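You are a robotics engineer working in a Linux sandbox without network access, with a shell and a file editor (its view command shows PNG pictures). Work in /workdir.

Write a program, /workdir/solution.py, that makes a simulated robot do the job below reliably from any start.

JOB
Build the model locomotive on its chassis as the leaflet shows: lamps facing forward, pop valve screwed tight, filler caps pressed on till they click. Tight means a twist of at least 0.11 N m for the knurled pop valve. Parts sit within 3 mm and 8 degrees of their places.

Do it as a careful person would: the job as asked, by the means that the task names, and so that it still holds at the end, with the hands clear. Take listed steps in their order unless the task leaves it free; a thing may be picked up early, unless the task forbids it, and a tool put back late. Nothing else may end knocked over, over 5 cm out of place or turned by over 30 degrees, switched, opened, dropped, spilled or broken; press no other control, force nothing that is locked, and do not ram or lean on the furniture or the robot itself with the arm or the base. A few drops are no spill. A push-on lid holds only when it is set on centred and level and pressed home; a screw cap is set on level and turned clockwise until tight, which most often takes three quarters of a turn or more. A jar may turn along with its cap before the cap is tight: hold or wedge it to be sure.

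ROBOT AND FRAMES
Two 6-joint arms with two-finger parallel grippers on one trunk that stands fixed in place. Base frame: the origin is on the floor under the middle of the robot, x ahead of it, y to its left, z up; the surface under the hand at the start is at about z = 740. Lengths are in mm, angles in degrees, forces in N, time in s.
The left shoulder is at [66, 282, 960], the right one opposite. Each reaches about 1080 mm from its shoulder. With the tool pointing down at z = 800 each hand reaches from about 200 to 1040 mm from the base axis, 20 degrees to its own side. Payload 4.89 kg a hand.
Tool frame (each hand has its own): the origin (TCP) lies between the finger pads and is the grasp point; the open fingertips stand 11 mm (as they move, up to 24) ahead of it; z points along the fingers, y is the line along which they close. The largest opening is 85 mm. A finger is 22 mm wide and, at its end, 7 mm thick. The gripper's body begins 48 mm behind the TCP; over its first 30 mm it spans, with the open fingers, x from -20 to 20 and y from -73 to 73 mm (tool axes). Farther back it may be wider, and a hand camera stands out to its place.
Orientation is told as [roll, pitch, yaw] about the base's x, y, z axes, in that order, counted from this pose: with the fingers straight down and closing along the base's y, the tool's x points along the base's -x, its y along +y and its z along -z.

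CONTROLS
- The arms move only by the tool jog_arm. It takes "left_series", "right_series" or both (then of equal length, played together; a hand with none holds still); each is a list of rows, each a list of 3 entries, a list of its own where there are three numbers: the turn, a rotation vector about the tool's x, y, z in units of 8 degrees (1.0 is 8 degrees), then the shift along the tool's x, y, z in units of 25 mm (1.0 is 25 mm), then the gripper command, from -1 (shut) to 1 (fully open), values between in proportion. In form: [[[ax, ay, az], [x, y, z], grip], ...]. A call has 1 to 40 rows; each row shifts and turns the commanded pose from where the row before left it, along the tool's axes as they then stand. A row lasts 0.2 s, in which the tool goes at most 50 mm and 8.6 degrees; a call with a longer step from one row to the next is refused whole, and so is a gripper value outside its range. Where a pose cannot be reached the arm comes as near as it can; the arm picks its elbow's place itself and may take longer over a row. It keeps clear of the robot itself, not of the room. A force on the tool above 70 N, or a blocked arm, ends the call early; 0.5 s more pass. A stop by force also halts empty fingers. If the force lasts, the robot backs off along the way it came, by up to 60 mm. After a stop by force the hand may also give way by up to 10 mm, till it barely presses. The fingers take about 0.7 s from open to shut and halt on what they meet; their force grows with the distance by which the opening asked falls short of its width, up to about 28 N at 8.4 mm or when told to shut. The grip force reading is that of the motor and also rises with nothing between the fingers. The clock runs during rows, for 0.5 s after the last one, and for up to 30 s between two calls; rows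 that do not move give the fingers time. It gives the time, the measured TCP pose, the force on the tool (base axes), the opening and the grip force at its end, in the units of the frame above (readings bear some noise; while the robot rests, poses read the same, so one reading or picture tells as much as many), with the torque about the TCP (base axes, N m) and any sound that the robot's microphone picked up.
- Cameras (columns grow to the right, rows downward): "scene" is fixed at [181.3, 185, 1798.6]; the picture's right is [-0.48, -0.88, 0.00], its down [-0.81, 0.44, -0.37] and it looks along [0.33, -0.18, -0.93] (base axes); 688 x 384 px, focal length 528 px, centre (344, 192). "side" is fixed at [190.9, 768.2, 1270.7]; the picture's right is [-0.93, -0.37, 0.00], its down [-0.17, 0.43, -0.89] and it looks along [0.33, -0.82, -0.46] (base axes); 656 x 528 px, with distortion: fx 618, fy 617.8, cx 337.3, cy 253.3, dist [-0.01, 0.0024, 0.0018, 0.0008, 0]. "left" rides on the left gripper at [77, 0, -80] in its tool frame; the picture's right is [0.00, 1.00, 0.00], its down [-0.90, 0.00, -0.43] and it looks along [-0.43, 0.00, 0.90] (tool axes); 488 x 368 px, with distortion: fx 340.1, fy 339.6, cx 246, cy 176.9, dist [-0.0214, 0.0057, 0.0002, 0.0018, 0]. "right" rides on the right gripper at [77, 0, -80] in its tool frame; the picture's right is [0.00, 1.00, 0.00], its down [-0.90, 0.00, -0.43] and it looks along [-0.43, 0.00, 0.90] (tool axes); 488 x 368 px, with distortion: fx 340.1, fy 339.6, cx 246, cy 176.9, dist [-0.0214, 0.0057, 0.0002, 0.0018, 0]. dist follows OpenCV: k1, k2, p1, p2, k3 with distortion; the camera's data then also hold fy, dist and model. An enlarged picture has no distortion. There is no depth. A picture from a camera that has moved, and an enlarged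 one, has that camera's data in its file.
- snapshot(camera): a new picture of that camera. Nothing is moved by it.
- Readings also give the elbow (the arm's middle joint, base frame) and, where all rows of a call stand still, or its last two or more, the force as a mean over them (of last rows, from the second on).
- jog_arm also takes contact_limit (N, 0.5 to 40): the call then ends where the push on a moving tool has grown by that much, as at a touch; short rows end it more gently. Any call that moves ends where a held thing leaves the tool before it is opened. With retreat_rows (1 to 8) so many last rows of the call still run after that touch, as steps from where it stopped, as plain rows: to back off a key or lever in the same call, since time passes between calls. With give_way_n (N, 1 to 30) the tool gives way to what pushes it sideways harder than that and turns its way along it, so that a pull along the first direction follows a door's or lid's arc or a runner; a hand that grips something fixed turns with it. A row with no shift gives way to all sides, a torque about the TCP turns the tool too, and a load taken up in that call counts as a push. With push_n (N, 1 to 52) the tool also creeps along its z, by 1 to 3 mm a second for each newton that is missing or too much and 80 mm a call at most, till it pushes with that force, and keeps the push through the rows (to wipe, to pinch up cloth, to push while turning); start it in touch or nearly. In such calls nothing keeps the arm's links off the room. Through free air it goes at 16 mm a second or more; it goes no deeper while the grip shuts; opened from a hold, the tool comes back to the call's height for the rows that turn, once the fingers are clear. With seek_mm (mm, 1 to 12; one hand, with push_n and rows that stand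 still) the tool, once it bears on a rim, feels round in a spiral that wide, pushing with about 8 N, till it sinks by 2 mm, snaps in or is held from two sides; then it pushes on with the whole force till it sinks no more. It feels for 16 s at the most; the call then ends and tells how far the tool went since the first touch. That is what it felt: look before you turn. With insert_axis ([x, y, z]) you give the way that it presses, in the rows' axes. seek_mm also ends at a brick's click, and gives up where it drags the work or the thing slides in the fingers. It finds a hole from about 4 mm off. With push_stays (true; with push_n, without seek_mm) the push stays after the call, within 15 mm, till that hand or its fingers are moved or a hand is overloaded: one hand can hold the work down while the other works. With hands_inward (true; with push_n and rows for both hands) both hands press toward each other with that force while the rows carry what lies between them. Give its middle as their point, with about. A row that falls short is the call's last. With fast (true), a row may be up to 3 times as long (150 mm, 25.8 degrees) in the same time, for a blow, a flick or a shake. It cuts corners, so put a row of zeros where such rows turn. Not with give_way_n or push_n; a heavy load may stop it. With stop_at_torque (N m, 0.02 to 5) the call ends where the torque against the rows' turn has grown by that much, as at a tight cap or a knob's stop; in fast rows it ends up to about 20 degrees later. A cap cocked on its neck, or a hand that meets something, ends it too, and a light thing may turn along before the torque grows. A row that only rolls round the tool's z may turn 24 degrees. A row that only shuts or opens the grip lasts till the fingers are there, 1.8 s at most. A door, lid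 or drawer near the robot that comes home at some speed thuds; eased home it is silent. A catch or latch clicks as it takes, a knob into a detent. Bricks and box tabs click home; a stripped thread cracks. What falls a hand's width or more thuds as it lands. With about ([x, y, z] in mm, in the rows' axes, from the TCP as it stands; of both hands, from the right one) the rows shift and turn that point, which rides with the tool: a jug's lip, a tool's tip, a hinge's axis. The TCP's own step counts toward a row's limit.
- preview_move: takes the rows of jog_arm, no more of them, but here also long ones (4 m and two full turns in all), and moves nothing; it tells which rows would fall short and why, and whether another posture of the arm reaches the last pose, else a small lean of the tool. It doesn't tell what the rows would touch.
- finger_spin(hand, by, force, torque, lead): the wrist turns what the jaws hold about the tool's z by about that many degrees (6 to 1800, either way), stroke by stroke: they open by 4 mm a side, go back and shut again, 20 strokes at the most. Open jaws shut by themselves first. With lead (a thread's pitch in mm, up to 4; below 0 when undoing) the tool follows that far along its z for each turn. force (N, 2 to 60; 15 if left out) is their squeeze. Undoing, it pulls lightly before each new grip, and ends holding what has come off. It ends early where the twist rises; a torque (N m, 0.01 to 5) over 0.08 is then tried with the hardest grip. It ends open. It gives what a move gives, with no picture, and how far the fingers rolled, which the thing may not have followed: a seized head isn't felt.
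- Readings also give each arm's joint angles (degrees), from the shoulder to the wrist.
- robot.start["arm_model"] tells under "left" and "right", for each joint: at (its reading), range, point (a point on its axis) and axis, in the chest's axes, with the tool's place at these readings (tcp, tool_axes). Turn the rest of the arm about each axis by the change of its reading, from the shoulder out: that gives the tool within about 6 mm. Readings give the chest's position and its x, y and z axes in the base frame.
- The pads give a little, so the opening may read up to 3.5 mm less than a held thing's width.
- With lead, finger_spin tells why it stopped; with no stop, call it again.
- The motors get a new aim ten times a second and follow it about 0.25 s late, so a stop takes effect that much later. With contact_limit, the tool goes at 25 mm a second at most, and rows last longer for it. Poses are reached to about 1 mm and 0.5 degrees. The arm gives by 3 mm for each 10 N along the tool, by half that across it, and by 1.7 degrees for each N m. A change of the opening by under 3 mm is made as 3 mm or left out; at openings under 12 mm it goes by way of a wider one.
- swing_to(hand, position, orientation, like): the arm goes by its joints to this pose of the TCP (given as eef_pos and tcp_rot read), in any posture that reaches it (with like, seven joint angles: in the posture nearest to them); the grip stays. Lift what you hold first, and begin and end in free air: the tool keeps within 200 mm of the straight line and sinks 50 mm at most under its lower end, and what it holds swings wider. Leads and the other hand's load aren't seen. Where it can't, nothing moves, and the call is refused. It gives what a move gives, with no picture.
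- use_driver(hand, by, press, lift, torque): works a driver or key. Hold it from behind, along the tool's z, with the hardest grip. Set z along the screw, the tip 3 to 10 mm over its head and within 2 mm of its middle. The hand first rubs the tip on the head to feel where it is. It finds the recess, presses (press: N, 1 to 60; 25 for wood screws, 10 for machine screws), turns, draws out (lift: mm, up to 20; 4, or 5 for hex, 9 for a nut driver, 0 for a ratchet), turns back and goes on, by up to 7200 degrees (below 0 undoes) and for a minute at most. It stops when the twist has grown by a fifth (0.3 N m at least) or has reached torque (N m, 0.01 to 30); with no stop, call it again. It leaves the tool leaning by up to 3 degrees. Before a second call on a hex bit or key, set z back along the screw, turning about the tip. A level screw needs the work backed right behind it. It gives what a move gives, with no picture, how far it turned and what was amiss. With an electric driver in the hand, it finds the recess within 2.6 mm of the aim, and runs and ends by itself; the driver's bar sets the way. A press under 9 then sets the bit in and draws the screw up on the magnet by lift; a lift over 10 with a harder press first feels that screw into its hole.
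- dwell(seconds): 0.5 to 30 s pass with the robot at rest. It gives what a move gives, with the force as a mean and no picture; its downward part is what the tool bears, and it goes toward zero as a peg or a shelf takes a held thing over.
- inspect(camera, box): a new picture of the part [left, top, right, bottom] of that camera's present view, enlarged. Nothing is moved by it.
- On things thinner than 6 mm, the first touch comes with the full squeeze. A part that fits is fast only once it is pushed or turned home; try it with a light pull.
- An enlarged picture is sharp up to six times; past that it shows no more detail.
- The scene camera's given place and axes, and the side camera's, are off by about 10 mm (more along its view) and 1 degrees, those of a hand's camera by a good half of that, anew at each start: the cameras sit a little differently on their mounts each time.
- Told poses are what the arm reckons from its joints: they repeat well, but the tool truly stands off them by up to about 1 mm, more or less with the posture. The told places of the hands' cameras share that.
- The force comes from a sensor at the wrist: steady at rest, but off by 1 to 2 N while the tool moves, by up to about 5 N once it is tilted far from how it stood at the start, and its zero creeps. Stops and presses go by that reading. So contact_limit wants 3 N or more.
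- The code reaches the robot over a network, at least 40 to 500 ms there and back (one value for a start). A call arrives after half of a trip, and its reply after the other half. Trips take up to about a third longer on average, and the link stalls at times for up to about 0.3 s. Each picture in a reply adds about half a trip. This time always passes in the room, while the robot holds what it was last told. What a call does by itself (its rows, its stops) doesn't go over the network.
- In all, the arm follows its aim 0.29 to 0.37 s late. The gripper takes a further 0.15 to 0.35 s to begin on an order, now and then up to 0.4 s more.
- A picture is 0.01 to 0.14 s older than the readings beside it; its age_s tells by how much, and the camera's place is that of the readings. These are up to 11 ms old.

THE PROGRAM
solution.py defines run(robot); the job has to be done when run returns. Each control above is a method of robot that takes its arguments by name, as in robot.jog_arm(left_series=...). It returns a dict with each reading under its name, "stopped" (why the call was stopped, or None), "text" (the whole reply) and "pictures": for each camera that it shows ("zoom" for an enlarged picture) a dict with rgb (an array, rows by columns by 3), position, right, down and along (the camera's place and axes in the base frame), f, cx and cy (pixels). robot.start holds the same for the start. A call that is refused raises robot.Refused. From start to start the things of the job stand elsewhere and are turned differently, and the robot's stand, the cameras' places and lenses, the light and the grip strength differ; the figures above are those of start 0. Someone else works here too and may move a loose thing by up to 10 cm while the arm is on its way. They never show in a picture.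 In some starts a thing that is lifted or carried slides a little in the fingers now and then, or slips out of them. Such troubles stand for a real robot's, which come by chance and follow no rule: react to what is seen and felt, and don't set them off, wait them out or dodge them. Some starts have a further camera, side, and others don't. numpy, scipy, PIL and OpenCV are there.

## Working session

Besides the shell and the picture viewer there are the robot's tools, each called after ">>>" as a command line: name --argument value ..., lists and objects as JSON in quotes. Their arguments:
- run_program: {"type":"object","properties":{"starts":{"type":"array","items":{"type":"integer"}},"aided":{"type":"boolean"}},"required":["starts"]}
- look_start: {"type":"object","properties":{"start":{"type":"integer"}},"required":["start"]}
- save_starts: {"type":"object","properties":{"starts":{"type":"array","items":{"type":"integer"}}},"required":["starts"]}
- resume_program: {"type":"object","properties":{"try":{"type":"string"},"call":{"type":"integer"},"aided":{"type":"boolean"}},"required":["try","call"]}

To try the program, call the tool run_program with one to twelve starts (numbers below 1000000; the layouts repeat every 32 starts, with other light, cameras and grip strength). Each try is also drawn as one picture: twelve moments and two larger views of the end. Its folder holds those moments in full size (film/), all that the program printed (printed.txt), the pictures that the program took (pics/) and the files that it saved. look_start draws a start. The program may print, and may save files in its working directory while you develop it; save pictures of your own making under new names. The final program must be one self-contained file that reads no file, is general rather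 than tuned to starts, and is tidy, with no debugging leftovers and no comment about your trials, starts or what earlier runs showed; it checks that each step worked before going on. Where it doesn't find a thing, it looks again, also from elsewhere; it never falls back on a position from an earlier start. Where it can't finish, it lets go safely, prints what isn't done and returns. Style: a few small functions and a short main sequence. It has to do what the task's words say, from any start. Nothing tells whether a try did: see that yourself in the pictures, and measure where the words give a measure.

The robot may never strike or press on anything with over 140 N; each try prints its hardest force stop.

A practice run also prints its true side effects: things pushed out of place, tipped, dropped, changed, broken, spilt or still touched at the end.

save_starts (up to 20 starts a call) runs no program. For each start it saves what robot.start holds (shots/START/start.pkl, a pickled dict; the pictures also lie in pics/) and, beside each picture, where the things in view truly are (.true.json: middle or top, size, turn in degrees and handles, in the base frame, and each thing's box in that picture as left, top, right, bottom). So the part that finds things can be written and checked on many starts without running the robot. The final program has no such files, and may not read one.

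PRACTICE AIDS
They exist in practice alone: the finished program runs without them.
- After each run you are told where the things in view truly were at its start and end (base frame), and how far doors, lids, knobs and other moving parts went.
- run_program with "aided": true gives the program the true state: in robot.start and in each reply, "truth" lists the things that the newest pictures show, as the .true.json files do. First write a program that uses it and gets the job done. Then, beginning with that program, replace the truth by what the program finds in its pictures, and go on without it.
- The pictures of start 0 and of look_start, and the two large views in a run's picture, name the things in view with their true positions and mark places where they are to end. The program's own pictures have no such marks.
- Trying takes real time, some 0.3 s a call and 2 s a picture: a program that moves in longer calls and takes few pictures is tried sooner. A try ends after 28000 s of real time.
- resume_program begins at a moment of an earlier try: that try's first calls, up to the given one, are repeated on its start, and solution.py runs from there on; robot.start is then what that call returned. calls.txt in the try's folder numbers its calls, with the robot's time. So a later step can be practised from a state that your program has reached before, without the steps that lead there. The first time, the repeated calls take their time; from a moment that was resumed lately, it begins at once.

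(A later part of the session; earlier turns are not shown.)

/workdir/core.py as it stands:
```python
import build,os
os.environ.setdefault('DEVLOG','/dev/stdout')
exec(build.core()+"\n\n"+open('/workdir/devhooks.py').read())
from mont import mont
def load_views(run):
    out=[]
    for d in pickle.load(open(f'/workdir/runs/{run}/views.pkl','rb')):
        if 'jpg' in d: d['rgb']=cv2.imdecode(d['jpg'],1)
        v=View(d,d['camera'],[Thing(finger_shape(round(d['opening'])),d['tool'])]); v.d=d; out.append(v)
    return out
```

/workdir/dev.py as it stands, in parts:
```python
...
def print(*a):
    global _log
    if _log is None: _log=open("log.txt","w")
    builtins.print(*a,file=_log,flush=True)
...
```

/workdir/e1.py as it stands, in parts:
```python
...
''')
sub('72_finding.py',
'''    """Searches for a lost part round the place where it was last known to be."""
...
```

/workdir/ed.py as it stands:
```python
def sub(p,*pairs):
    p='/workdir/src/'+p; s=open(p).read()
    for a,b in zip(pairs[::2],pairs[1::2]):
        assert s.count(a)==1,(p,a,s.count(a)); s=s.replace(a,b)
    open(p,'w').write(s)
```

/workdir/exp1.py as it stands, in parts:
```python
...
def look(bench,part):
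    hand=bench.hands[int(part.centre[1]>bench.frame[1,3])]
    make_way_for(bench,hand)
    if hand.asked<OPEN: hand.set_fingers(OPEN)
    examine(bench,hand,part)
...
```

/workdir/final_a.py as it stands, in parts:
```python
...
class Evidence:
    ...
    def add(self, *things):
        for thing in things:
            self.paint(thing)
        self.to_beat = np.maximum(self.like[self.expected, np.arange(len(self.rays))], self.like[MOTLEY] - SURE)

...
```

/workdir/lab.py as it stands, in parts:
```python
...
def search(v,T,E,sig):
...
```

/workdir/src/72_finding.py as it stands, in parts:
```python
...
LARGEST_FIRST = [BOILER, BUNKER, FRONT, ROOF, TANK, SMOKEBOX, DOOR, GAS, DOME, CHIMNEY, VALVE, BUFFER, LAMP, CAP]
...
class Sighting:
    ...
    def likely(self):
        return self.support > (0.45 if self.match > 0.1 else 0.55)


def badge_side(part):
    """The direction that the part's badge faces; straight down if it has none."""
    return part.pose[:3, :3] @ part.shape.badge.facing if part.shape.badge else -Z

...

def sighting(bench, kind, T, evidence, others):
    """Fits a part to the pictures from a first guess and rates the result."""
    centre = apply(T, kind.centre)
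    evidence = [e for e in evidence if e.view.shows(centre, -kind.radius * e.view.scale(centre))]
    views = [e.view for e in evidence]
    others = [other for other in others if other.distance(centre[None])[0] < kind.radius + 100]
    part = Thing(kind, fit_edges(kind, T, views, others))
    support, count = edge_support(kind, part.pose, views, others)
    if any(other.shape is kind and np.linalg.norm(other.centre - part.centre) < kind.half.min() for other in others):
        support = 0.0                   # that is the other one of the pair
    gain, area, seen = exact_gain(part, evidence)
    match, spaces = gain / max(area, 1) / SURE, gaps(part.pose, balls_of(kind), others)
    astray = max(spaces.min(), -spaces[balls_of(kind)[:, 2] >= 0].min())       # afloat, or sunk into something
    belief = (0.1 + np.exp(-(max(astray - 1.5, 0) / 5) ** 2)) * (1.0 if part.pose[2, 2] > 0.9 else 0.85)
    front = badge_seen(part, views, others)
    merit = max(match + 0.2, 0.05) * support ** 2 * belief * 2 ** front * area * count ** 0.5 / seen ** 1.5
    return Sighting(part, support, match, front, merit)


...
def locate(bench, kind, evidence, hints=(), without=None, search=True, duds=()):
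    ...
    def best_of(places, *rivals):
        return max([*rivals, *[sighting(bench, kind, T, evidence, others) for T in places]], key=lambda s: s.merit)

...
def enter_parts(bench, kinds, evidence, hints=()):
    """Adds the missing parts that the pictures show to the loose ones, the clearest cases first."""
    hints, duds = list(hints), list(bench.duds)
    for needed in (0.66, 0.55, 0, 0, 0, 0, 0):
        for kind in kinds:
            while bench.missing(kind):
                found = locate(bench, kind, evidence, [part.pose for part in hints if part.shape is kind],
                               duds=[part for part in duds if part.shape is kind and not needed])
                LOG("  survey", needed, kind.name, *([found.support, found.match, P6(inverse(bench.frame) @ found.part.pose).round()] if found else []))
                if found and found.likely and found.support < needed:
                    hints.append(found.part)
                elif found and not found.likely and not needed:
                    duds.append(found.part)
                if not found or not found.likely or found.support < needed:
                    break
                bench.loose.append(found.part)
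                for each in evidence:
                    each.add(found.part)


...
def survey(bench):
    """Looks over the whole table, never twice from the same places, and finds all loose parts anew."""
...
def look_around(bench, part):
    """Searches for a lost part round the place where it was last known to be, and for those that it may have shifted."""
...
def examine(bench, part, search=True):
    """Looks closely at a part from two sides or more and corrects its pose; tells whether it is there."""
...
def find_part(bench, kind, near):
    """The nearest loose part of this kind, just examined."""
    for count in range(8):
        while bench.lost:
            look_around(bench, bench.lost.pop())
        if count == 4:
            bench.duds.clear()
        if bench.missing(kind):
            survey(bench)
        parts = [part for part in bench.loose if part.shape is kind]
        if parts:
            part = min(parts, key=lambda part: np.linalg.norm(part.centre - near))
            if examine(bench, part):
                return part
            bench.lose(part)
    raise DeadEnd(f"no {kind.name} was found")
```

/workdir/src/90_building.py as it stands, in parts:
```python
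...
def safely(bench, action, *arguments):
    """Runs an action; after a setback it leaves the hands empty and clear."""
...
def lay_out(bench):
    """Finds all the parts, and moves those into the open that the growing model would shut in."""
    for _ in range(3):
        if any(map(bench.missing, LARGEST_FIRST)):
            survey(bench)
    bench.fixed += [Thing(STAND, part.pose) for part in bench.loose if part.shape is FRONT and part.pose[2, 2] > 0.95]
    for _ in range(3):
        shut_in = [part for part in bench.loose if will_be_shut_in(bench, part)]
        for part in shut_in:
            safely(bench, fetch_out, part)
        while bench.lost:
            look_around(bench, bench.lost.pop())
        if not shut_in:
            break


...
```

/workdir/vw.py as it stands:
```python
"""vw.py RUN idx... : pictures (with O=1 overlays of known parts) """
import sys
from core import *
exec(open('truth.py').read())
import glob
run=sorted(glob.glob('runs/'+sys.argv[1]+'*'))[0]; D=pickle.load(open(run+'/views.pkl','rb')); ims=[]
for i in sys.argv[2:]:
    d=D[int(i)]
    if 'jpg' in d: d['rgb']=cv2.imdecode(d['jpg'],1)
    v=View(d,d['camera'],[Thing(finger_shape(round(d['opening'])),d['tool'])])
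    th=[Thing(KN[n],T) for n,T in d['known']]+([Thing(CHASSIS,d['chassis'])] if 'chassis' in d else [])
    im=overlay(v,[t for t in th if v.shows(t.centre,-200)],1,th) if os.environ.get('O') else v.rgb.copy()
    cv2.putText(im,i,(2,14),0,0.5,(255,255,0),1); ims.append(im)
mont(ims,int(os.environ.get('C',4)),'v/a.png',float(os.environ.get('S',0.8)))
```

```bash
cd /workdir; cat runs/034*/log.txt | grep " lifted " | sed 's/.*lifted //; s/\[/ [ /; s/\]/ ]/' | awk -F'[][]' '{split($2,f," "); n=$1; if(!(n in lo)||f[3]<lo[n])lo[n]=f[3]; s[n]+=f[3]; c[n]++; h=sqrt(f[1]^2+f[2]^2); if(h>hm[n])hm[n]=h} END{for(n in lo)printf "%s: n=%d mean fz %.1f min %.1f maxh %.1f\n",n,c[n],s[n]/c[n],lo[n],hm[n]}'; grep -c "plugged in" runs/034*/log.txt | tr '\n' ' '; W=200 ./L 034_start17 | grep -B16 -A22 "SETBACK something lies under" | cut -c1-200
```

```text
cab front  : n=6 mean fz -1.6 min -2.3 maxh 1.7
filler cap  : n=13 mean fz -0.3 min -1.0 maxh 1.1
gas tank  : n=6 mean fz -0.6 min -1.0 maxh 1.3
dome  : n=6 mean fz -1.0 min -1.8 maxh 1.3
smokebox  : n=6 mean fz -2.1 min -2.9 maxh 1.7
buffer  : n=16 mean fz -0.3 min -0.9 maxh 2.2
pop valve  : n=16 mean fz -0.5 min -1.4 maxh 1.9
chimney  : n=6 mean fz -0.8 min -1.7 maxh 1.1
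side tank  : n=16 mean fz -1.5 min -2.1 maxh 2.7
smokebox door  : n=6 mean fz -0.4 min -1.3 maxh 1.9
boiler  : n=9 mean fz -4.2 min -4.9 maxh 2.9
lamp  : n=13 mean fz -0.5 min -1.9 maxh 2.3
cab roof  : n=6 mean fz -1.1 min -1.4 maxh 1.6
coal bunker  : n=6 mean fz -2.0 min -2.9 maxh 2.2
runs/034_start105/log.txt:1 runs/034_start17/log.txt:1 runs/034_start48/log.txt:0 runs/034_start49/log.txt:1 runs/034_start52/log.txt:0 runs/034_start81/log.txt:1 998#399 examined filler cap left 155 0.8 0.49 0.0 [-0.3 0.4 -0.1 -0.1 1.3 -2.4]
998#399 in place? filler cap [0.13 0.39 1.9 ] 1.33
998#399 in place? filler cap [0.13 0.39 1.9 ] 1.33
1003#404 touched 31.51 [-0.8 0. 1.5]
1007#405 < jog_arm {'push_n': 34, 'insert_axis': [-0.00, 0.00, 0.99]} {'heard': 'snap'} | heard: snap
1007#405 pressed True 30.31 [-7.5 4. 33.7]
1014#413 examined filler cap left 157 0.91 0.44 0.0 [0.3 0. 0.9 0.2 -1.2 -0.8]
1014#413 in place? filler cap [0.25 0.3 0.89] 0.09
1014#413 ===== boiler
1023#419 examined boiler left 159 0.75 0.89 0.0 [-1.2 0.8 0.2 0.7 0.3 -0.3]
1024#419 setting down boiler 3.16 [0. 0. 1. 0.] 4.8
1024#419 plan left cost 4.8 w 47.8 grip [-1.43 10.49 46.51] leans [(31.0), (40.0)]
1028#424 last look 160 0.75 339 [0. -0.02 -0.01] [-0.39 -0.15 0.03]
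1031#427 gripped boiler opening 47.6 of 47.8 miss [0.47 -0.07 -0.7 0.13 -0.04 -0.13] F [-0.8 0. 4.4]
1032#428 lifted boiler [0.1 -0.2 -3.2] limit 14.18
1050#433 in hand 161 0.73 0.73 [-0.14 -0. -0.17] [-0.01 0.5 0.02]
1055#435 SETBACK something lies under the boiler 
1067#441 in hand 162 0.8 0.8 [0.01 -0. -0.1 ] [-0.04 -0.03 0.01]
1082#449 in hand 163 0.77 0.77 [0.04 -0.02 -0.08] [-0.05 -0.1 -0.11]
1090#453 ===== boiler
1097#460 chassis anew 164 [0.81 0.81 0.81] [0.07 -0.14 0. 0. -0. 0.02] [0.11 -0.02 -0. -0. -0. 0.64]
1111#468 examined boiler right 167 0.63 0.9 0.0 [1.4 0.9 -7.2 0.7 -5.8 0.7]
1119#471 examined boiler right 168 0.64 0.91 0.0 [-0.1 -0.7 0.2 -0.4 0.2 0.1]
1119#471 plan right cost 2.66 w 59.9 grip [-1.05 0. 78.5 ] leans [(0.0), (0.0)]
1128#476 last look 169 0.82 286 [0.01 0.01 0.05] [-0.19 -0.41 0.01]
1132#479 gripped boiler opening 59.5 of 59.9 miss [0. -0.52 -0.67 -0.1 0.07 0.06] F [-1.1 -1.5 4.9]
1133#480 lifted boiler [0.3 -1.5 -4.1] limit 14.18
1149#485 in hand 170 0.48 0.52 [-0.17 0.02 0.91] [0.13 0.53 -0.06]
1153#486 chassis 171 0.74 173 [0.25 -0.03 -0. ] [0.14 0.25 -0. -0. -0. 0.4 ]
1157#488 touch [0.39 0.84 -1.13 0.32 -0.02 -0.2 ] F [0.4 -1.3 -1.9] op 59.5
1159#490 ===== boiler
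1164#497 examined boiler right 173 0.66 0.8 0.0 [-1.2 -0. 0.2 0.3 0.7 0.2]
1164#497 in place? boiler [-0.77 -0.19 0.19] 0.75
1164#497 in place? boiler [-0.77 -0.19 0.19] 0.75
1164#497 ===== smokebox
1169#503 examined smokebox right 175 0.66 0.24 1.0 [-2.3 -0.1 -1.3 -1.3 1.1 -2.1]
1169#503 plan right cost 1.14 w 54.0 grip [-0. 0. 43.03] leans [(0.0), (0.0)]
1175#508 last look 176 0.67 316 [0.01 -0.07 -0.02] [0.3 -1.26 0.06]
1178#511 gripped smokebox opening 53.6 of 54.0 miss [-0.65 -0.42 -0.66 -0.16 -0.14 -0.2 ] F [0.1 -0.7 3.2]
```

```bash
cd /workdir; export OMP_NUM_THREADS=1 OPENBLAS_NUM_THREADS=1 DEVLOG=/tmp/x.log; grep -E "#(43[3-9]|44[0-9]|45[0-3])\]" runs/034_start17/log.txt | cut -c1-330; O=1 S=1 C=3 python3 vw.py 034_start17 161 162 163
```

```text
[1050  763 #433]   in hand 161 0.73 0.73 [-0.14 -0.   -0.17] [-0.01  0.5   0.02]
[1052  765 #434]    < jog_arm {'contact_limit': 5} {'stopped': "stopped in row 2 (left hand): the force on the tool changed by as much as was asked; the commanded pose now lies on the row's line, as far along as the tool got", 'stopped in row 2 (left hand)': "the force on the tool changed by as much as was asked; the commanded p
[1055  766 #435]    < jog_arm {'contact_limit': 3} {'stopped': "stopped in row 3 (left hand): the force on the tool changed by as much as was asked; the commanded pose now lies on the row's line, as far along as the tool got", 'stopped in row 3 (left hand)': "the force on the tool changed by as much as was asked; the commanded p
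[1055  766 #435] SETBACK something lies under the boiler 
[1067  773 #441]   in hand 162 0.8 0.8 [ 0.01 -0.   -0.1 ] [-0.04 -0.03  0.01]
[1070  775 #442]    < jog_arm {'contact_limit': 5} {'stopped': "stopped in row 2 (left hand): the force on the tool changed by as much as was asked; the commanded pose now lies on the row's line, as far along as the tool got", 'stopped in row 2 (left hand)': "the force on the tool changed by as much as was asked; the commanded p
[1072  776 #443]    < jog_arm {'contact_limit': 3} {'stopped': "stopped in row 4 (left hand): the force on the tool changed by as much as was asked; the commanded pose now lies on the row's line, as far along as the tool got", 'stopped in row 4 (left hand)': "the force on the tool changed by as much as was asked; the commanded p
[1082  783 #449]   in hand 163 0.77 0.77 [ 0.04 -0.02 -0.08] [-0.05 -0.1  -0.11]
[1085  786 #451]    < jog_arm {'contact_limit': 3} {'stopped': "stopped in row 4 (left hand): the force on the tool changed by as much as was asked; the commanded pose now lies on the row's line, as far along as the tool got", 'stopped in row 4 (left hand)': "the force on the tool changed by as much as was asked; the commanded p
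[1090  790 #453] ===== boiler
```

View /workdir/v/a.png

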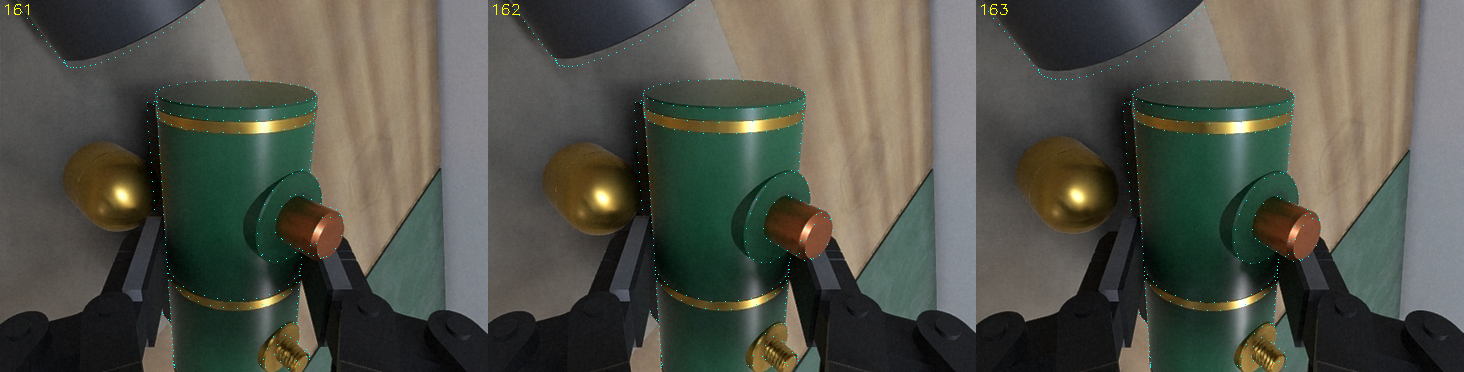

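```bash
cd /workdir; grep -n -E "dome|SETBACK|=====" runs/034_start17/log.txt | cut -c1-170 | head -50
```

```text
26:[ 171  130 #90]   survey 0.66 dome 0.43 0.87 [272.  17. -70.  -1.   1. 127.]
37:[ 215  130 #90]   survey 0.55 dome 0.44 0.86 [ 273.   18.  -71.    5.    7. -161.]
45:[ 251  130 #90]   survey 0 dome 0.45 0.87 [272.  18. -70.   4.  -4. 103.]
50:[ 262  130 #90]   survey 0 dome 0.35 -0.33 [-196.  -60.  -70.   -4.    9. -103.]
52:[ 266  130 #90]   survey 0 dome 0.39 -0.78 [-224.  -28.  -27.    6.   -7.  157.]
53:[ 268  130 #90]   survey 0 dome 0.27 -0.78 [-218.  -74.  -15.  -35.  -66.  -73.]
54:[ 270  130 #90]   survey 0 dome 0.24 -0.58 [309. -83. -71.  -5. -25. 165.]
65:[ 370  204 #140]   survey 0.66 dome 0.43 0.85 [273.  16. -71.  -1.  -0. -30.]
77:[ 422  204 #140]   survey 0.55 dome 0.43 0.85 [273.  16. -70.   0.   4.  65.]
85:[ 469  204 #140]   survey 0 dome 0.43 0.85 [ 273.   16.  -71.   -1.   -0. -120.]
87:[ 474  204 #140]   survey 0 dome 0.29 -0.49 [-217.  -39.    3.  -82.   71.   64.]
88:[ 476  204 #140]   survey 0 dome 0.39 -0.79 [-306.  -18.  -14.   31.  -48.   83.]
89:[ 478  204 #140]   survey 0 dome 0.32 -0.36 [219. -53. -32.  28.  11. 100.]
90:[ 479  204 #140]   survey 0 dome 0.37 -0.85 [-210.  -82.   -0.  -66.  -70.  -69.]
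100:[ 547  278 #190]   survey 0.66 dome 0.45 0.86 [ 273.   16.  -70.   -5.   -8. -151.]
114:[ 582  278 #190]   survey 0.55 dome 0.43 0.82 [272.  17. -70.   9.   5. 140.]
122:[ 601  278 #190]   survey 0 dome 0.44 0.85 [273.  16. -70.   0.   9. 132.]
124:[ 604  278 #190]   survey 0 dome 0.23 -0.26 [ 186. -111.  -27.   71.  -68.   67.]
125:[ 606  278 #190]   survey 0 dome 0.25 -0.44 [ 210.  -63.   -7. -140.  -18.  -85.]
126:[ 608  278 #190]   survey 0 dome 0.32 -0.57 [-214.  -71.    3.   77.  -85.   57.]
127:[ 610  278 #190]   survey 0 dome 0.42 -0.62 [-222.  -22.  -19.   24.    2.   73.]
128:[ 637  278 #190] ===== side tank
138:[ 673  356 #215] ===== side tank
142:[ 678  363 #222] ===== side tank
151:[ 733  429 #248] ===== side tank
159:[ 781  473 #269] SETBACK the side tank has left the fingers 
160:[ 786  477 #271] ===== side tank
175:[ 864  548 #314] ===== side tank
179:[ 871  556 #321] ===== filler cap
190:[ 935  620 #347] ===== filler cap
200:[ 956  649 #368] ===== filler cap
210:[ 992  691 #392] ===== filler cap
220:[1014  720 #413] ===== boiler
230:[1055  766 #435] SETBACK something lies under the boiler 
236:[1090  790 #453] ===== boiler
248:[1159  875 #490] ===== boiler
252:[1164  881 #497] ===== smokebox
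262:[1196  921 #521] ===== smokebox
266:[1204  934 #528] ===== chimney
276:[1234  975 #552] ===== chimney
280:[1240  982 #559] ===== dome
287:[1295 1031 #609]   survey 0.66 dome 0.54 0.88 [264.   7. -70.  -4.  -2. -25.]
294:[1309 1031 #609]   survey 0.55 dome 0.54 0.89 [264.   7. -70.  -3.  -0. -25.]
299:[1327 1031 #609]   survey 0 dome 0.55 0.89 [264.   7. -70.  -0.   2. -26.]
300:[1343 1078 #617]   examined dome right 221 0.69 0.98 0.0 [-1.3  0.3 -1.  -0.8 -2.4 57.5]
303:[1354 1095 #625]   gripped dome opening 27.6 of 28.0 miss [ 0.26  0.59  0.2  -0.    0.12  0.43] F [ 0.3 -1.2  0.5]
304:[1355 1096 #626]   lifted dome [-0.1 -0.8 -1.8] limit 6.59
309:[1373 1115 #635] ===== dome
310:[1379 1122 #642]   examined dome right 226 0.76 0.79 0.0 [ 0.5  0.9  0.1  0.7 -1.3  1.8]
311:[1379 1122 #642]   in place? dome [-0.07  0.7   0.06] 1.45
```

```bash
cd /workdir; cat > t57.py <<'E'
import glob,re,numpy as np
for f in sorted(glob.glob('runs/0[23]*/log.txt')):
    rows=[]
    for l in open(f):
        m=re.search(r'#(\d+)\]\s+survey (\S+) ([a-z ]+) (-?[\d.]+) (-?[\d.]+) \[(.*)\]',l)
        if m: rows.append((int(m[1]),float(m[2]),m[3],float(m[4]),float(m[5]),np.array(m[6].split(),float)))
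    seen=set()
    for c,n,k,s,mt,p in rows:
        if n==0 and 0.2<s<=0.5 and mt>0.3 and (k,tuple(p[:2]//20)) not in seen:
            seen.add((k,tuple(p[:2]//20)))
            conf=[r for r in rows if r[2]==k and r[3]>0.5 and np.linalg.norm(r[5][:2]-p[:2])<20]
            print(f[5:-8],c,k,s,mt,p[:3],'confirmed' if conf else '-')
E
python3 t57.py | cut -c1-120; cat runs/0[23]*/log.txt | grep "examined" | sed 's/.*examined //' | awk '{for(i=1;i<=NF;i++) if($i=="left"||$i=="right"){s=$(i+2);m=$(i+3); if(s<0.5&&m>0.3) print}}' | cut -c1-90 | head -30
```

```text
022_start0 90 lamp 0.48 0.39 [-199.   45.  -68.] -
023_start38 90 cab front 0.46 0.79 [-223.  -50.  -71.] -
023_start38 931 buffer 0.49 0.35 [64. 51.  7.] confirmed
023_start38 1126 buffer 0.5 0.34 [104.  47. -64.] confirmed
023_start38 1216 buffer 0.45 0.79 [-476.   48.  -74.] -
023_start38 1216 buffer 0.41 0.7 [-344.   45.  -54.] -
023_start38 1216 buffer 0.45 0.46 [266. -89. -58.] -
023_start38 1568 buffer 0.42 0.34 [-218.   98.  -68.] -
023_start38 1760 lamp 0.5 0.43 [  83. -125.  -71.] confirmed
023_start38 2389 buffer 0.39 0.44 [ 145. -113.  -62.] -
023_start38 2415 buffer 0.5 0.44 [107. -14.  29.] confirmed
023_start38 2622 buffer 0.35 0.47 [-52. -27. 102.] confirmed
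023_start38 2746 buffer 0.48 0.49 [ 60. -34.  20.] -
023_start38 2773 buffer 0.22 0.31 [-142. -128.  -65.] -
023_start38 2901 buffer 0.41 0.43 [95. 47.  8.] confirmed
023_start38 3320 buffer 0.41 0.6 [ 92. -12. 116.] confirmed
023_start38 3341 buffer 0.5 0.37 [259. -76. -54.] confirmed
023_start38 3484 buffer 0.44 0.45 [ 115. -167.  -62.] confirmed
023_start38 3573 buffer 0.33 0.37 [-72. -13.   5.] confirmed
023_start38 3666 buffer 0.45 0.61 [366.  49. -75.] confirmed
023_start38 3773 buffer 0.31 0.31 [-53.   2. 105.] confirmed
023_start38 3773 buffer 0.3 0.35 [331. -86. -62.] -
023_start45 831 coal bunker 0.24 0.85 [-373.  -45.  -44.] -
023_start45 831 coal bunker 0.33 0.83 [-315.  -49.  -61.] confirmed
023_start45 831 coal bunker 0.26 0.81 [-251.  -48.  -56.] -
024_start32 730 smokebox 0.49 0.51 [205.  54. -71.] confirmed
024_start33 90 buffer 0.36 0.59 [ 379. -154.  -71.] -
024_start33 415 smokebox 0.21 0.64 [177. -64. -71.] -
024_start33 415 smokebox 0.23 0.58 [145. -42. -57.] -
024_start33 436 smokebox 0.31 0.34 [205. -55. -42.] -
024_start33 436 smokebox 0.26 0.44 [151. -38. -50.] -
024_start33 436 smokebox 0.31 0.42 [161. -39. -51.] -
024_start33 486 smokebox 0.23 0.68 [182. -32. -44.] -
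024_start33 1007 coal bunker 0.21 0.37 [-85.  44.  19.] -
024_start33 1007 coal bunker 0.26 0.47 [-88. -41.  45.] -
024_start33 1057 coal bunker 0.48 0.64 [-110.    3.   10.] -
024_start36 1141 coal bunker 0.46 0.61 [-111.   -0.   -0.] -
024_start36 1471 buffer 0.26 0.43 [325. -93. -61.] -
024_start36 1521 lamp 0.47 0.48 [303.  16. -50.] confirmed
024_start36 1699 buffer 0.31 0.41 [318. 121. -66.] -
024_start41 916 coal bunker 0.23 0.86 [-350.  -58.  -62.] -
024_start41 916 coal bunker 0.22 0.75 [-376.  -63.  -56.] -
024_start41 916 coal bunker 0.21 0.8 [-249.  -50.  -61.] confirmed
025_start64 90 smokebox 0.49 0.5 [202.  48. -72.] -
026_start34 761 cab front 0.25 0.5 [-115.  -65.  -59.] -
026_start34 761 cab front 0.22 0.48 [-183.  -40.  -72.] confirmed
026_start40 1229 buffer 0.47 0.51 [-59. -49. 106.] -
026_start40 1247 buffer 0.32 0.38 [-126.  -37.  109.] -
026_start40 1378 buffer 0.49 0.31 [109.  10.  41.] confirmed
026_start44 371 buffer 0.35 0.42 [326. -89. -60.] confirmed
026_start44 1356 buffer 0.31 0.45 [-111.  -35.  103.] -
026_start44 1395 buffer 0.49 0.61 [-34.  41. 104.] -
026_start47 1126 buffer 0.32 0.48 [100.  76. -52.] -
026_start47 1147 buffer 0.38 0.5 [98. 41. -3.] confirmed
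026_start47 1147 buffer 0.29 0.46 [  66. -147.  -67.] -
027_start65 90 buffer 0.39 0.58 [ 380. -151.  -57.] -
027_start71 90 coal bunker 0.4 0.69 [-307.  -46.  -70.] -
028_start76 90 coal bunker 0.46 0.78 [-307.  -48.  -71.] -
029_start65 90 buffer 0.4 0.61 [ 377. -155.  -69.] -
031_start99 90 dome 0.48 0.82 [266.  28. -72.] -
034_start17 90 smokebox 0.49 0.43 [204.  51. -72.] confirmed
034_start17 90 dome 0.45 0.87 [272.  18. -70.] confirmed
034_start17 90 filler cap 0.34 0.92 [273.   9. -59.] -
034_start48 90 smokebox 0.5 0.56 [195.  19. -71.] confirmed
034_start48 90 smokebox door 0.41 0.4 [ 237. -111.  -51.] confirmed
034_start48 90 gas tank 0.47 0.59 [202.  89. -70.] confirmed
034_start48 90 dome 0.49 0.82 [265.  72. -72.] confirmed
buffer left 214 0.46 0.67 0.0 [-17.8   9.5  -8.3 -88.  -53.7  20.2]
buffer right 235 0.3 0.31 0.0 [ 11.6 -26.6 -48.7 -93.7 -42.4 -17.4]
buffer right 424 0.46 0.51 0.0 [  23.2   29.7   36.4 -101.3  -79.6   72.2]
buffer right 437 0.09 0.39 0.0 [ 23.6  34.3 -44.1 -31.3  64.   -3. ]
buffer right 469 0.3 0.72 0.0 [-103.   129.1 -147.1 -116.    33.7  -36.7]
buffer right 470 0.39 0.56 0.0 [-106.   113.9 -130.2  -41.5   49.   -92.2]
buffer right 480 0.37 0.31 0.0 [   0.5    0.9  -10.1    9.6   -2.3 -161.5]
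buffer right 505 0.27 0.31 0.0 [ -1.4  17.5  -5.8  69.4 -11.1  21.4]
buffer left 635 0.41 0.54 0.0 [-29.   20.4   1.3  -8.8 -46.9 159.5]
buffer left 636 0.37 0.45 0.0 [-31.6  10.3   2.7 -13.5 -18.9 -72.2]
buffer right 960 0.04 0.33 0.0 [-12.9 -22.3 -32.5  18.9 -71.3 132.5]
buffer left 1066 0.48 0.86 0.0 [-187.2  172.5  -75.3 -103.1  -15.6  -27.9]
buffer left 1144 0.41 0.52 0.0 [ -80.7  109.6 -129.    48.5   13.7   10.1]
buffer right 1170 0.35 0.5 0.0 [  0.5  12.1  32.4 -44.1  11.7 -44.2]
buffer right 1213 0.35 0.45 0.0 [ -8.3   1.2  -6.8 -23.9 -13.7 131.9]
buffer right 1214 0.44 0.4 0.0 [-28.3  17.8  18.6  -8.1   1.7  72.2]
buffer left 1303 0.4 0.42 0.0 [ -5.5 -38.4  36.   59.1 -68.7  56. ]
buffer left 1462 0.49 0.73 0.0 [-20.9 -24.5  24.6  46.  -54.5 149.2]
buffer left 1463 0.41 0.55 0.0 [ -27.4   55.4  -19.  -167.4   13.5  -42. ]
buffer right 1687 0.31 0.67 0.0 [ 18.6  18.  -32.9 -45.1 -16.5 -64.7]
buffer right 1688 0.24 0.52 0.0 [  16.4   17.8  -30.4 -131.4   28.2   16.9]
buffer left 1816 0.42 0.67 0.0 [21.5 38.7 46.2 -7.5 29.9 -6. ]
buffer left 1817 0.26 0.67 0.0 [14.4 40.1 43.8 21.6 39.1 28.8]
buffer left 1840 0.49 0.43 0.0 [  7.2 161.5 -31.8 -25.7  -8.2 -64.4]
buffer left 1850 0.45 0.52 0.0 [-36.   -4.2   4.7 -26.1 -11.9 152.3]
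buffer left 1851 0.28 0.55 0.0 [-145.4 -129.   -73.8  -84.7  -62.2 -113.8]
buffer left 1884 0.39 0.31 0.0 [-62.1   1.8  41.  118.7  96.8  13.5]
buffer left 1885 0.38 0.31 0.0 [  33.1   -2.5   74.   -84.9   49.8 -126.6]
buffer right 1929 0.43 0.46 0.0 [  4.   27.5 -32.6 -97.3 109.3  69. ]
buffer left 1971 0.34 0.41 0.0 [ -34.    -6.7  -15.6  -13.4 -178.6   15.9]
```

```bash
cd /workdir; export OMP_NUM_THREADS=1 OPENBLAS_NUM_THREADS=1 DEVLOG=/tmp/x.log; python3 - <<'E'
from ed import sub
sub('72_finding.py','''        return self.support > (0.45 if self.match > 0.1 else 0.55)
''','''        return self.support > (0.45 if self.match > 0.1 else 0.55)

    @property
    def possible(self):
        return self.likely or self.support > 0.34 and self.match > 0.55
''',
'''    """Adds the missing parts that the pictures show to the loose ones, the clearest cases first."""
    hints, duds = list(hints), list(bench.duds)
''','''    """Adds the missing parts that the pictures show to the loose ones: clear cases first, faint ones after a look."""
    hints, duds, faint = list(hints), list(bench.duds), []
''',
'''                if found and found.likely and found.support < needed:
                    hints.append(found.part)
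                elif found and not found.likely and not needed:
                    duds.append(found.part)
                if not found or not found.likely or found.support < needed:
                    break
                bench.loose.append(found.part)
                for each in evidence:
                    each.add(found.part)
''','''                if found and found.possible and found.support < needed:
                    hints.append(found.part)
                elif found and not found.possible and not needed:
                    duds.append(found.part)
                if not found or not found.possible or found.support < needed:
                    break
                bench.loose.append(found.part)
                if found.support < 0.5:
                    faint.append(found.part)
                for each in evidence:
                    each.add(found.part)
    for part in faint:
        if not examine(bench, part):
            bench.loose.remove(part)
''',
'''def sighting(bench, kind, T, evidence, others):''','''def sighting(kind, T, evidence, others):''',
'''sighting(bench, kind, T, evidence, others) for T''','''sighting(kind, T, evidence, others) for T''')
sub('90_building.py','''        if any(map(bench.missing, LARGEST_FIRST)):
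            survey(bench)
''','''        if any(map(bench.missing, LARGEST_FIRST)):
            safely(bench, survey)
''',
'''            look_around(bench, bench.lost.pop())
        if not shut_in:''','''            safely(bench, look_around, bench.lost.pop())
        if not shut_in:''')
E
python3 build.py dev; cat src/30_vision.py | sed -n 1,126p
```

```text
2456 lines
# ---------------------------------------------------------------- seeing

class View:
    """A picture without distortion, with its camera's pose and the things that ride on that camera."""

    def __init__(self, picture, camera, riders=()):
        self.rgb, self.f = picture["rgb"], picture["f"]
        self.middle = np.array([picture["cx"], picture["cy"]])
        self.size = np.array(self.rgb.shape[1::-1])
        self.camera, self.riders = camera, list(riders)
        self.tones = cv2.GaussianBlur(np.log(self.rgb.astype(np.float32) + 25), (0, 0), 0.8)

    @property
    def eye(self):
        return self.camera[:3, 3]

    def project(self, points):
        local = (points - self.eye) @ self.camera[:3, :3]
        return self.middle + self.f * local[..., :2] / np.maximum(local[..., 2:], 1.0)

    def rays(self, pixels):
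        return unit(np.c_[(pixels - self.middle) / self.f, np.ones(len(pixels))]) @ self.camera[:3, :3].T

    def scale(self, points):
        """Pixels to the millimetre."""
        return self.f / np.maximum((points - self.eye) @ self.camera[:3, 2], 1.0)

    def shows(self, points, margin=3):
        pixels = self.project(points)
        return np.all((pixels > margin) & (pixels < self.size - 1 - margin), axis=-1)


def hidden(eye, points, things, slack=0.6):
    """Which points lie behind one of the things."""
    result = np.zeros(len(points), bool)
    rays, lengths = unit(points - eye), np.linalg.norm(points - eye, axis=1)
    for thing in things:
        result |= thing.hits(eye, rays)[0] < lengths - slack
    return result


def visible_edges(shape, T, view, others):
    edges = shape.outline(apply(inverse(T), view.eye))
    edges = edges[view.shows(apply(T, edges[:, :3]))]
    edges = edges[::len(edges) // 700 + 1]
    return edges[~hidden(view.eye, apply(T, edges[:, :3]), [*view.riders, Thing(shape, T), *others])]


def trace_edges(view, T, edges, reach):
    """Looks across each edge for a step in the picture about `reach` mm off at most.

    Returns the pixels of the steps, the normals, the steps' trustworthiness and their distance in pixels."""
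    points = apply(T, edges[:, :3])
    pixels = view.project(points)
    along = unit(view.project(points + 0.1 * edges[:, 3:] @ T[:3, :3].T) - pixels)
    normals = along[:, ::-1] * [-1, 1]
    spread = max(1.2, reach * np.median(view.scale(points)))
    ways = np.arange(-int(2 * spread) - 3, int(2 * spread) + 4)
    profile = 0
    for aside in (-1.5, 0, 1.5):
        where = (pixels[:, None] + ways[:, None] * normals[:, None] + aside * along[:, None]).astype(np.float32)
        profile += cv2.remap(view.tones, where[..., 0], where[..., 1], cv2.INTER_LINEAR,
                             borderMode=cv2.BORDER_REPLICATE) / 3
    slope = np.linalg.norm(profile[:, 2:] - profile[:, :-2], axis=2)
    before, here, after = slope[:, :-2], slope[:, 1:-1], slope[:, 2:]
    merit = (here >= before) * (here >= after) * here / (here + 0.25) * np.exp(-0.5 * (ways[2:-2] / spread) ** 2)
    best = np.arange(len(edges)), merit.argmax(1)
    a, b, c = before[best], here[best], after[best]
    offsets = ways[2:-2][best[1]] + np.clip(0.5 * (a - c) / np.minimum(a - 2 * b + c, -1e-6), -1, 1)
    trust = np.clip((b - 0.04) / 0.15, 0, 1) * (merit[best] > 0)
    return pixels + offsets[:, None] * normals, normals, trust, offsets, spread


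def leeway(shifts, turns, axes=np.eye(3)):
    """Weights that allow a pose to stray by so many millimetres along the axes and degrees about them."""
    weights = np.kron(np.eye(2), axes.T) / np.r_[shifts * np.ones(3), turns * np.ones(3)][:, None]
    return weights.T @ weights


def fit_edges(shape, start, views, others=(), reaches=(2.0, 1.2, 0.7, 0.4, 0.3), prior=leeway(10, 10)):
    """Moves a pose, as far as the prior allows, until the shape's edges lie on those in the pictures."""
    T = start
    for reach in reaches:
        traced = []
        for view in views:
            edges = visible_edges(shape, T, view, others)
            if len(edges) > 5:
                traced.append((view, edges[:, :3], *trace_edges(view, T, edges, reach)))
        for _ in range(4):
            centre = apply(T, shape.centre)
            normal, pull = prior, prior @ np.r_[apply(start, shape.centre) - centre, turn_vector(start @ inverse(T))]
            for view, points, steps, normals, trust, _, spread in traced:
                points = apply(T, points)
                pixels = view.project(points)
                misses = np.sum((steps - pixels) * normals, 1)
                slant = -np.sum(normals * (pixels - view.middle), 1) / view.f
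                gain = np.c_[normals, slant] @ view.camera[:3, :3].T * view.scale(points)[:, None]
                jacobian = np.c_[gain, np.radians(np.cross(points - centre, gain))]
                variance = max(len(points), 40) * (0.12 + (0.08 * view.scale(centre)) ** 2)
                weighted = jacobian.T * trust ** 2 / (1 + (2 * misses / spread) ** 2) / variance
                normal, pull = normal + weighted @ jacobian, pull + weighted @ misses
            T = nudged(T, np.linalg.solve(normal, pull), centre)
    return T


def edge_support(shape, T, views, others=()):
    """The share of the shape's visible edges that the pictures bear out, and how many those are."""
    hits = [np.zeros(0)]
    for view in views:
        edges = visible_edges(shape, T, view, others)
        if len(edges) > 5:
            _, _, trust, offsets, spread = trace_edges(view, T, edges, 0.25)
            hits.append(np.sqrt(trust) * np.exp(-0.5 * (offsets / spread) ** 2))
    hits = np.concatenate(hits)
    return hits.sum() / max(len(hits), 20), len(hits)


def even_support(shape, T, view, others):
    """The share of the edges that one picture bears out, with few edges across counting as much as many along."""
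    edges = visible_edges(shape, T, view, others)
    edges = edges[np.abs(np.sum(unit(edges[:, :3] - apply(inverse(T), view.eye)) * edges[:, 3:], 1)) < 0.9]
    if len(edges) < 6:
        return 0.0
    _, normals, trust, offsets, spread = trace_edges(view, T, edges, 0.25)
    weights = 1 / (np.sum(np.abs(normals @ normals.T) > 0.9, 1) + 8)
    return weights @ (np.sqrt(trust) * np.exp(-0.5 * (offsets / spread) ** 2)) / max(weights.sum(), 0.9)
```

>>> run_program --starts '[17,65,80,99,71]'

```text
start 17: the program ran to its end; ended at 1790 s after 928 calls; force stops 0; side effects: none; picture: runs/035_start17/film.png
truly, at the start (base frame, mm): side tank middle [512.0, 316.0, 752.0], turned 178.0 degrees; side tank middle [536.0, 59.0, 767.0], turned 104.0 degrees; green boiler middle [771.0, 331.0, 765.0], turned 159.0 degrees; black smokebox middle [730.0, -283.0, 786.0], turned -90.0 degrees; smokebox door middle [650.0, -249.0, 768.0], turned -139.0 degrees; copper capped chimney middle [694.0, -480.0, 763.0], turned 20.0 degrees; brass dome middle [696.0, -353.0, 764.0], turned 67.0 degrees; red gas tank middle [509.0, -40.0, 771.0], turned -153.0 degrees; cab front middle [633.0, 142.0, 797.0], turned -90.0 degrees; coal bunker middle [633.0, 227.0, 797.0], turned -90.0 degrees; cab roof middle [599.0, -481.0, 753.0], turned -3.0 degrees; front buffer middle [467.0, -309.0, 747.0], turned 88.0 degrees; white head lamp middle [587.0, -199.0, 761.0], turned 135.0 degrees; front buffer middle [568.0, -273.0, 769.0], turned -90.0 degrees; white head lamp middle [496.0, -199.0, 761.0], turned 31.0 degrees; tank filler cap middle [617.0, 104.0, 755.0], turned 31.0 degrees
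truly, at the end (base frame, mm): side tank middle [641.0, -80.0, 839.0], turned 90.0 degrees; side tank middle [719.0, -80.0, 839.0], turned -90.0 degrees; green boiler middle [680.0, -85.0, 857.0], turned -89.0 degrees; black smokebox middle [681.0, -161.0, 858.0], turned -90.0 degrees; smokebox door middle [681.0, -181.0, 855.0], turned -90.0 degrees; copper capped chimney middle [681.0, -161.0, 906.0], turned -100.0 degrees; brass dome middle [681.0, -107.0, 895.0], turned -50.0 degrees; red gas tank middle [680.0, 3.0, 843.0], turned -140.0 degrees; cab front middle [681.0, -20.0, 869.0], turned -90.0 degrees; coal bunker middle [681.0, 31.0, 869.0], turned -89.0 degrees; cab roof middle [680.0, 3.0, 919.0], turned 90.0 degrees; front buffer middle [649.0, -202.0, 807.0], turned -90.0 degrees; white head lamp middle [722.0, -192.0, 833.0], turned -90.0 degrees; front buffer middle [712.0, -202.0, 807.0], turned -91.0 degrees; white head lamp middle [639.0, -192.0, 833.0], turned -89.0 degrees; tank filler cap middle [641.0, -80.0, 858.0], turned -68.0 degrees
Setback: the side tank has left the fingers.
The locomotive is built.

start 65: the program ran to its end; ended at 1849 s after 953 calls; force stops 0; side effects: none; picture: runs/035_start65/film.png
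truly, at the start (base frame, mm): side tank middle [453.0, 140.0, 767.0], turned 57.0 degrees; side tank middle [535.0, 31.0, 767.0], turned 147.0 degrees; green boiler middle [538.0, 344.0, 776.0], turned -160.0 degrees; black smokebox middle [944.0, -90.0, 786.0], turned -124.0 degrees; smokebox door middle [849.0, -206.0, 768.0], turned 168.0 degrees; copper capped chimney middle [1026.0, -104.0, 772.0], turned -89.0 degrees; brass dome middle [1053.0, -152.0, 764.0], turned 128.0 degrees; red gas tank middle [766.0, -163.0, 771.0], turned 31.0 degrees; cab front middle [595.0, 159.0, 797.0], turned -45.0 degrees; coal bunker middle [535.0, 219.0, 797.0], turned -45.0 degrees; cab roof middle [945.0, -317.0, 759.0], turned 115.0 degrees; front buffer middle [792.0, -129.0, 757.0], turned -37.0 degrees; white head lamp middle [441.0, 75.0, 749.0], turned -94.0 degrees; front buffer middle [653.0, -146.0, 747.0], turned -1.0 degrees; white head lamp middle [616.0, 8.0, 761.0], turned 128.0 degrees; tank filler cap middle [660.0, 26.0, 755.0], turned -45.0 degrees
truly, at the end (base frame, mm): side tank middle [758.0, 8.0, 839.0], turned -45.0 degrees; side tank middle [813.0, 63.0, 839.0], turned 135.0 degrees; green boiler middle [789.0, 32.0, 857.0], turned -44.0 degrees; black smokebox middle [842.0, -22.0, 858.0], turned -45.0 degrees; smokebox door middle [856.0, -36.0, 855.0], turned -45.0 degrees; copper capped chimney middle [842.0, -22.0, 906.0], turned -72.0 degrees; brass dome middle [804.0, 17.0, 895.0], turned 136.0 degrees; red gas tank middle [727.0, 94.0, 843.0], turned 49.0 degrees; cab front middle [743.0, 78.0, 869.0], turned 135.0 degrees; coal bunker middle [706.0, 114.0, 869.0], turned -45.0 degrees; cab roof middle [727.0, 93.0, 919.0],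 turned 135.0 degrees; front buffer middle [894.0, -28.0, 807.0], turned -44.0 degrees; white head lamp middle [835.0, -72.0, 833.0], turned -45.0 degrees; front buffer middle [849.0, -74.0, 807.0], turned -45.0 degrees; white head lamp middle [893.0, -15.0, 833.0], turned -45.0 degrees; tank filler cap middle [813.0, 63.0, 858.0], turned 121.0 degrees
The locomotive is built.

start 80: the program ran to its end; ended at 4690 s after 2134 calls; force stops 0; side effects: none; picture: runs/035_start80/film.png
truly, at the start (base frame, mm): side tank middle [492.0, 369.0, 763.0], turned 75.0 degrees; side tank middle [406.0, 102.0, 767.0], turned -10.0 degrees; green boiler middle [590.0, 325.0, 785.0], turned -95.0 degrees; black smokebox middle [550.0, -225.0, 786.0], turned -99.0 degrees; smokebox door middle [422.0, -266.0, 768.0], turned -19.0 degrees; copper capped chimney middle [641.0, -448.0, 763.0], turned -2.0 degrees; brass dome middle [602.0, -294.0, 764.0], turned 116.0 degrees; red gas tank middle [618.0, -232.0, 771.0], turned -120.0 degrees; cab front middle [483.0, 192.0, 797.0], turned -90.0 degrees; coal bunker middle [483.0, 277.0, 797.0], turned -90.0 degrees; cab roof middle [389.0, -411.0, 757.0], turned -176.0 degrees; front buffer middle [390.0, -109.0, 756.0], turned -168.0 degrees; white head lamp middle [619.0, -34.0, 761.0], turned 72.0 degrees; front buffer middle [368.0, 37.0, 756.0], turned -160.0 degrees; white head lamp middle [435.0, -190.0, 761.0], turned 83.0 degrees; tank filler cap middle [435.0, 52.0, 755.0], turned -90.0 degrees
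truly, at the end (base frame, mm): side tank middle [491.0, -30.0, 839.0], turned -90.0 degrees; side tank middle [569.0, -30.0, 839.0], turned -90.0 degrees; green boiler middle [531.0, -35.0, 857.0], turned -90.0 degrees; black smokebox middle [530.0, -111.0, 858.0], turned -90.0 degrees; smokebox door middle [530.0, -132.0, 855.0], turned -91.0 degrees; copper capped chimney middle [530.0, -111.0, 906.0], turned -131.0 degrees; brass dome middle [530.0, -57.0, 895.0], turned 126.0 degrees; red gas tank middle [536.0, 37.0, 844.0], turned 83.0 degrees; cab front middle [591.0, -350.0, 797.0], turned 0.0 degrees; coal bunker middle [531.0, 81.0, 869.0], turned -90.0 degrees; cab roof middle [389.0, -412.0, 757.0], turned -177.0 degrees; front buffer middle [390.0, -109.0, 756.0], turned -168.0 degrees; white head lamp middle [619.0, -34.0, 761.0], turned 72.0 degrees; front buffer middle [368.0, 37.0, 756.0], turned -160.0 degrees; white head lamp middle [435.0, -190.0, 761.0], turned 83.0 degrees; tank filler cap middle [491.0, -30.0, 858.0], turned -115.0 degrees
Setback: something is in the way of the coal bunker.
Setback: something is in the way of the coal bunker.
Setback: something is in the way of the coal bunker.
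Setback: something is in the way of the coal bunker.
Setback: something is in the way of the coal bunker.
Setback: something is in the way of the coal bunker.
Setback: something is in the way of the coal bunker.
Setback: something is in the way of the cab front.
Setback: something is in the way of the cab front.
Setback: something is in the way of the cab front.
Setback: something is in the way of the cab front.
Setback: something is in the way of the cab front.
Setback: something is in the way of the cab front.
Setback: something is in the way of the cab front.
Setback: something is in the way of the cab front.
Setback: something is in the way of the cab front.
Setback: something is in the way of the cab front.
Setback: something is in the way of the cab front.
Setback: something is in the way of the cab front.
Setback: something is in the way of the cab front.
Setback: something is in the way of the cab front.
Setback: something is in the way of the cab front.
Setback: something is in the way of the cab front.
Setback: something is in the way of the cab front.
Setback: something is in the way of the cab front.
Stopped: the cab front could not be put on.
Not done: cab front, cab roof, buffer, buffer, lamp, lamp.

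start 99: the program ran to its end; ended at 1877 s after 1003 calls; force stops 0; side effects: none; picture: runs/035_start99/film.png
truly, at the start (base frame, mm): side tank middle [256.0, 240.0, 767.0], turned -127.0 degrees; side tank middle [290.0, 96.0, 767.0], turned 92.0 degrees; green boiler middle [513.0, 242.0, 785.0], turned 41.0 degrees; black smokebox middle [274.0, -206.0, 786.0], turned -16.0 degrees; smokebox door middle [394.0, -260.0, 768.0], turned -113.0 degrees; copper capped chimney middle [504.0, -474.0, 763.0], turned -79.0 degrees; brass dome middle [458.0, -348.0, 764.0], turned -17.0 degrees; red gas tank middle [251.0, -136.0, 771.0], turned 106.0 degrees; cab front middle [383.0, 142.0, 797.0], turned -90.0 degrees; coal bunker middle [383.0, 227.0, 797.0], turned -90.0 degrees; cab roof middle [270.0, -441.0, 758.0], turned 72.0 degrees; front buffer middle [307.0, -297.0, 757.0], turned 161.0 degrees; white head lamp middle [473.0, 106.0, 761.0], turned 78.0 degrees; front buffer middle [291.0, -24.0, 756.0], turned -79.0 degrees; white head lamp middle [522.0, -4.0, 761.0], turned 105.0 degrees; tank filler cap middle [381.0, 95.0, 755.0], turned -26.0 degrees
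truly, at the end (base frame, mm): side tank middle [391.0, -80.0, 839.0], turned 90.0 degrees; side tank middle [469.0, -80.0, 839.0], turned -90.0 degrees; green boiler middle [430.0, -85.0, 857.0], turned -90.0 degrees; black smokebox middle [430.0, -161.0, 858.0], turned -90.0 degrees; smokebox door middle [430.0, -182.0, 855.0], turned -89.0 degrees; copper capped chimney middle [430.0, -161.0, 906.0], turned -46.0 degrees; brass dome middle [431.0, -107.0, 895.0], turned 109.0 degrees; red gas tank middle [430.0, 3.0, 843.0], turned 117.0 degrees; cab front middle [430.0, -20.0, 869.0], turned -90.0 degrees; coal bunker middle [430.0, 31.0, 869.0], turned -90.0 degrees; cab roof middle [430.0, 1.0, 919.0], turned -90.0 degrees; front buffer middle [462.0, -202.0, 807.0], turned -90.0 degrees; white head lamp middle [389.0, -192.0, 833.0], turned -90.0 degrees; front buffer middle [398.0, -203.0, 807.0], turned -90.0 degrees; white head lamp middle [471.0, -192.0, 833.0], turned -90.0 degrees; tank filler cap middle [391.0, -80.0, 858.0], turned 131.0 degrees
Setback: the pop valve has left the fingers.
Setback: the cab roof has left the fingers.
The locomotive is built.

start 71: the program ran to its end; ended at 1897 s after 951 calls; force stops 0; side effects: none; picture: runs/035_start71/film.png
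truly, at the start (base frame, mm): side tank middle [470.0, 134.0, 767.0], turned -45.0 degrees; side tank middle [600.0, 11.0, 767.0], turned 139.0 degrees; green boiler middle [644.0, 265.0, 785.0], turned -45.0 degrees; black smokebox middle [964.0, -109.0, 786.0], turned -148.0 degrees; smokebox door middle [863.0, -113.0, 768.0], turned 26.0 degrees; copper capped chimney middle [918.0, -184.0, 772.0], turned 12.0 degrees; brass dome middle [1084.0, -245.0, 755.0], turned 128.0 degrees; red gas tank middle [653.0, -153.0, 751.0], turned 131.0 degrees; cab front middle [595.0, 159.0, 797.0], turned -45.0 degrees; coal bunker middle [535.0, 219.0, 797.0], turned -45.0 degrees; cab roof middle [945.0, -293.0, 762.0], turned 158.0 degrees; front buffer middle [717.0, -160.0, 757.0], turned 122.0 degrees; white head lamp middle [797.0, -239.0, 761.0], turned -8.0 degrees; front buffer middle [806.0, -147.0, 756.0], turned -28.0 degrees; white head lamp middle [737.0, 201.0, 761.0], turned -62.0 degrees; tank filler cap middle [598.0, 115.0, 755.0], turned -45.0 degrees
truly, at the end (base frame, mm): side tank middle [757.0, 8.0, 839.0], turned 135.0 degrees; side tank middle [813.0, 63.0, 839.0], turned 135.0 degrees; green boiler middle [788.0, 32.0, 857.0], turned -45.0 degrees; black smokebox middle [842.0, -21.0, 858.0], turned -45.0 degrees; smokebox door middle [856.0, -35.0, 855.0], turned -44.0 degrees; copper capped chimney middle [842.0, -22.0, 906.0], turned 91.0 degrees; brass dome middle [804.0, 17.0, 895.0], turned 70.0 degrees; red gas tank middle [727.0, 94.0, 843.0], turned 4.0 degrees; cab front middle [743.0, 78.0, 869.0], turned 135.0 degrees; coal bunker middle [707.0, 114.0, 869.0], turned -45.0 degrees; cab roof middle [727.0, 94.0, 919.0],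 turned 134.0 degrees; front buffer middle [894.0, -28.0, 807.0], turned -46.0 degrees; white head lamp middle [893.0, -15.0, 833.0], turned -45.0 degrees; front buffer middle [849.0, -74.0, 807.0], turned -43.0 degrees; white head lamp middle [835.0, -73.0, 833.0], turned -45.0 degrees; tank filler cap middle [757.0, 8.0, 858.0], turned -144.0 degrees
Setback: no free way for the hand.
The locomotive is built.
```

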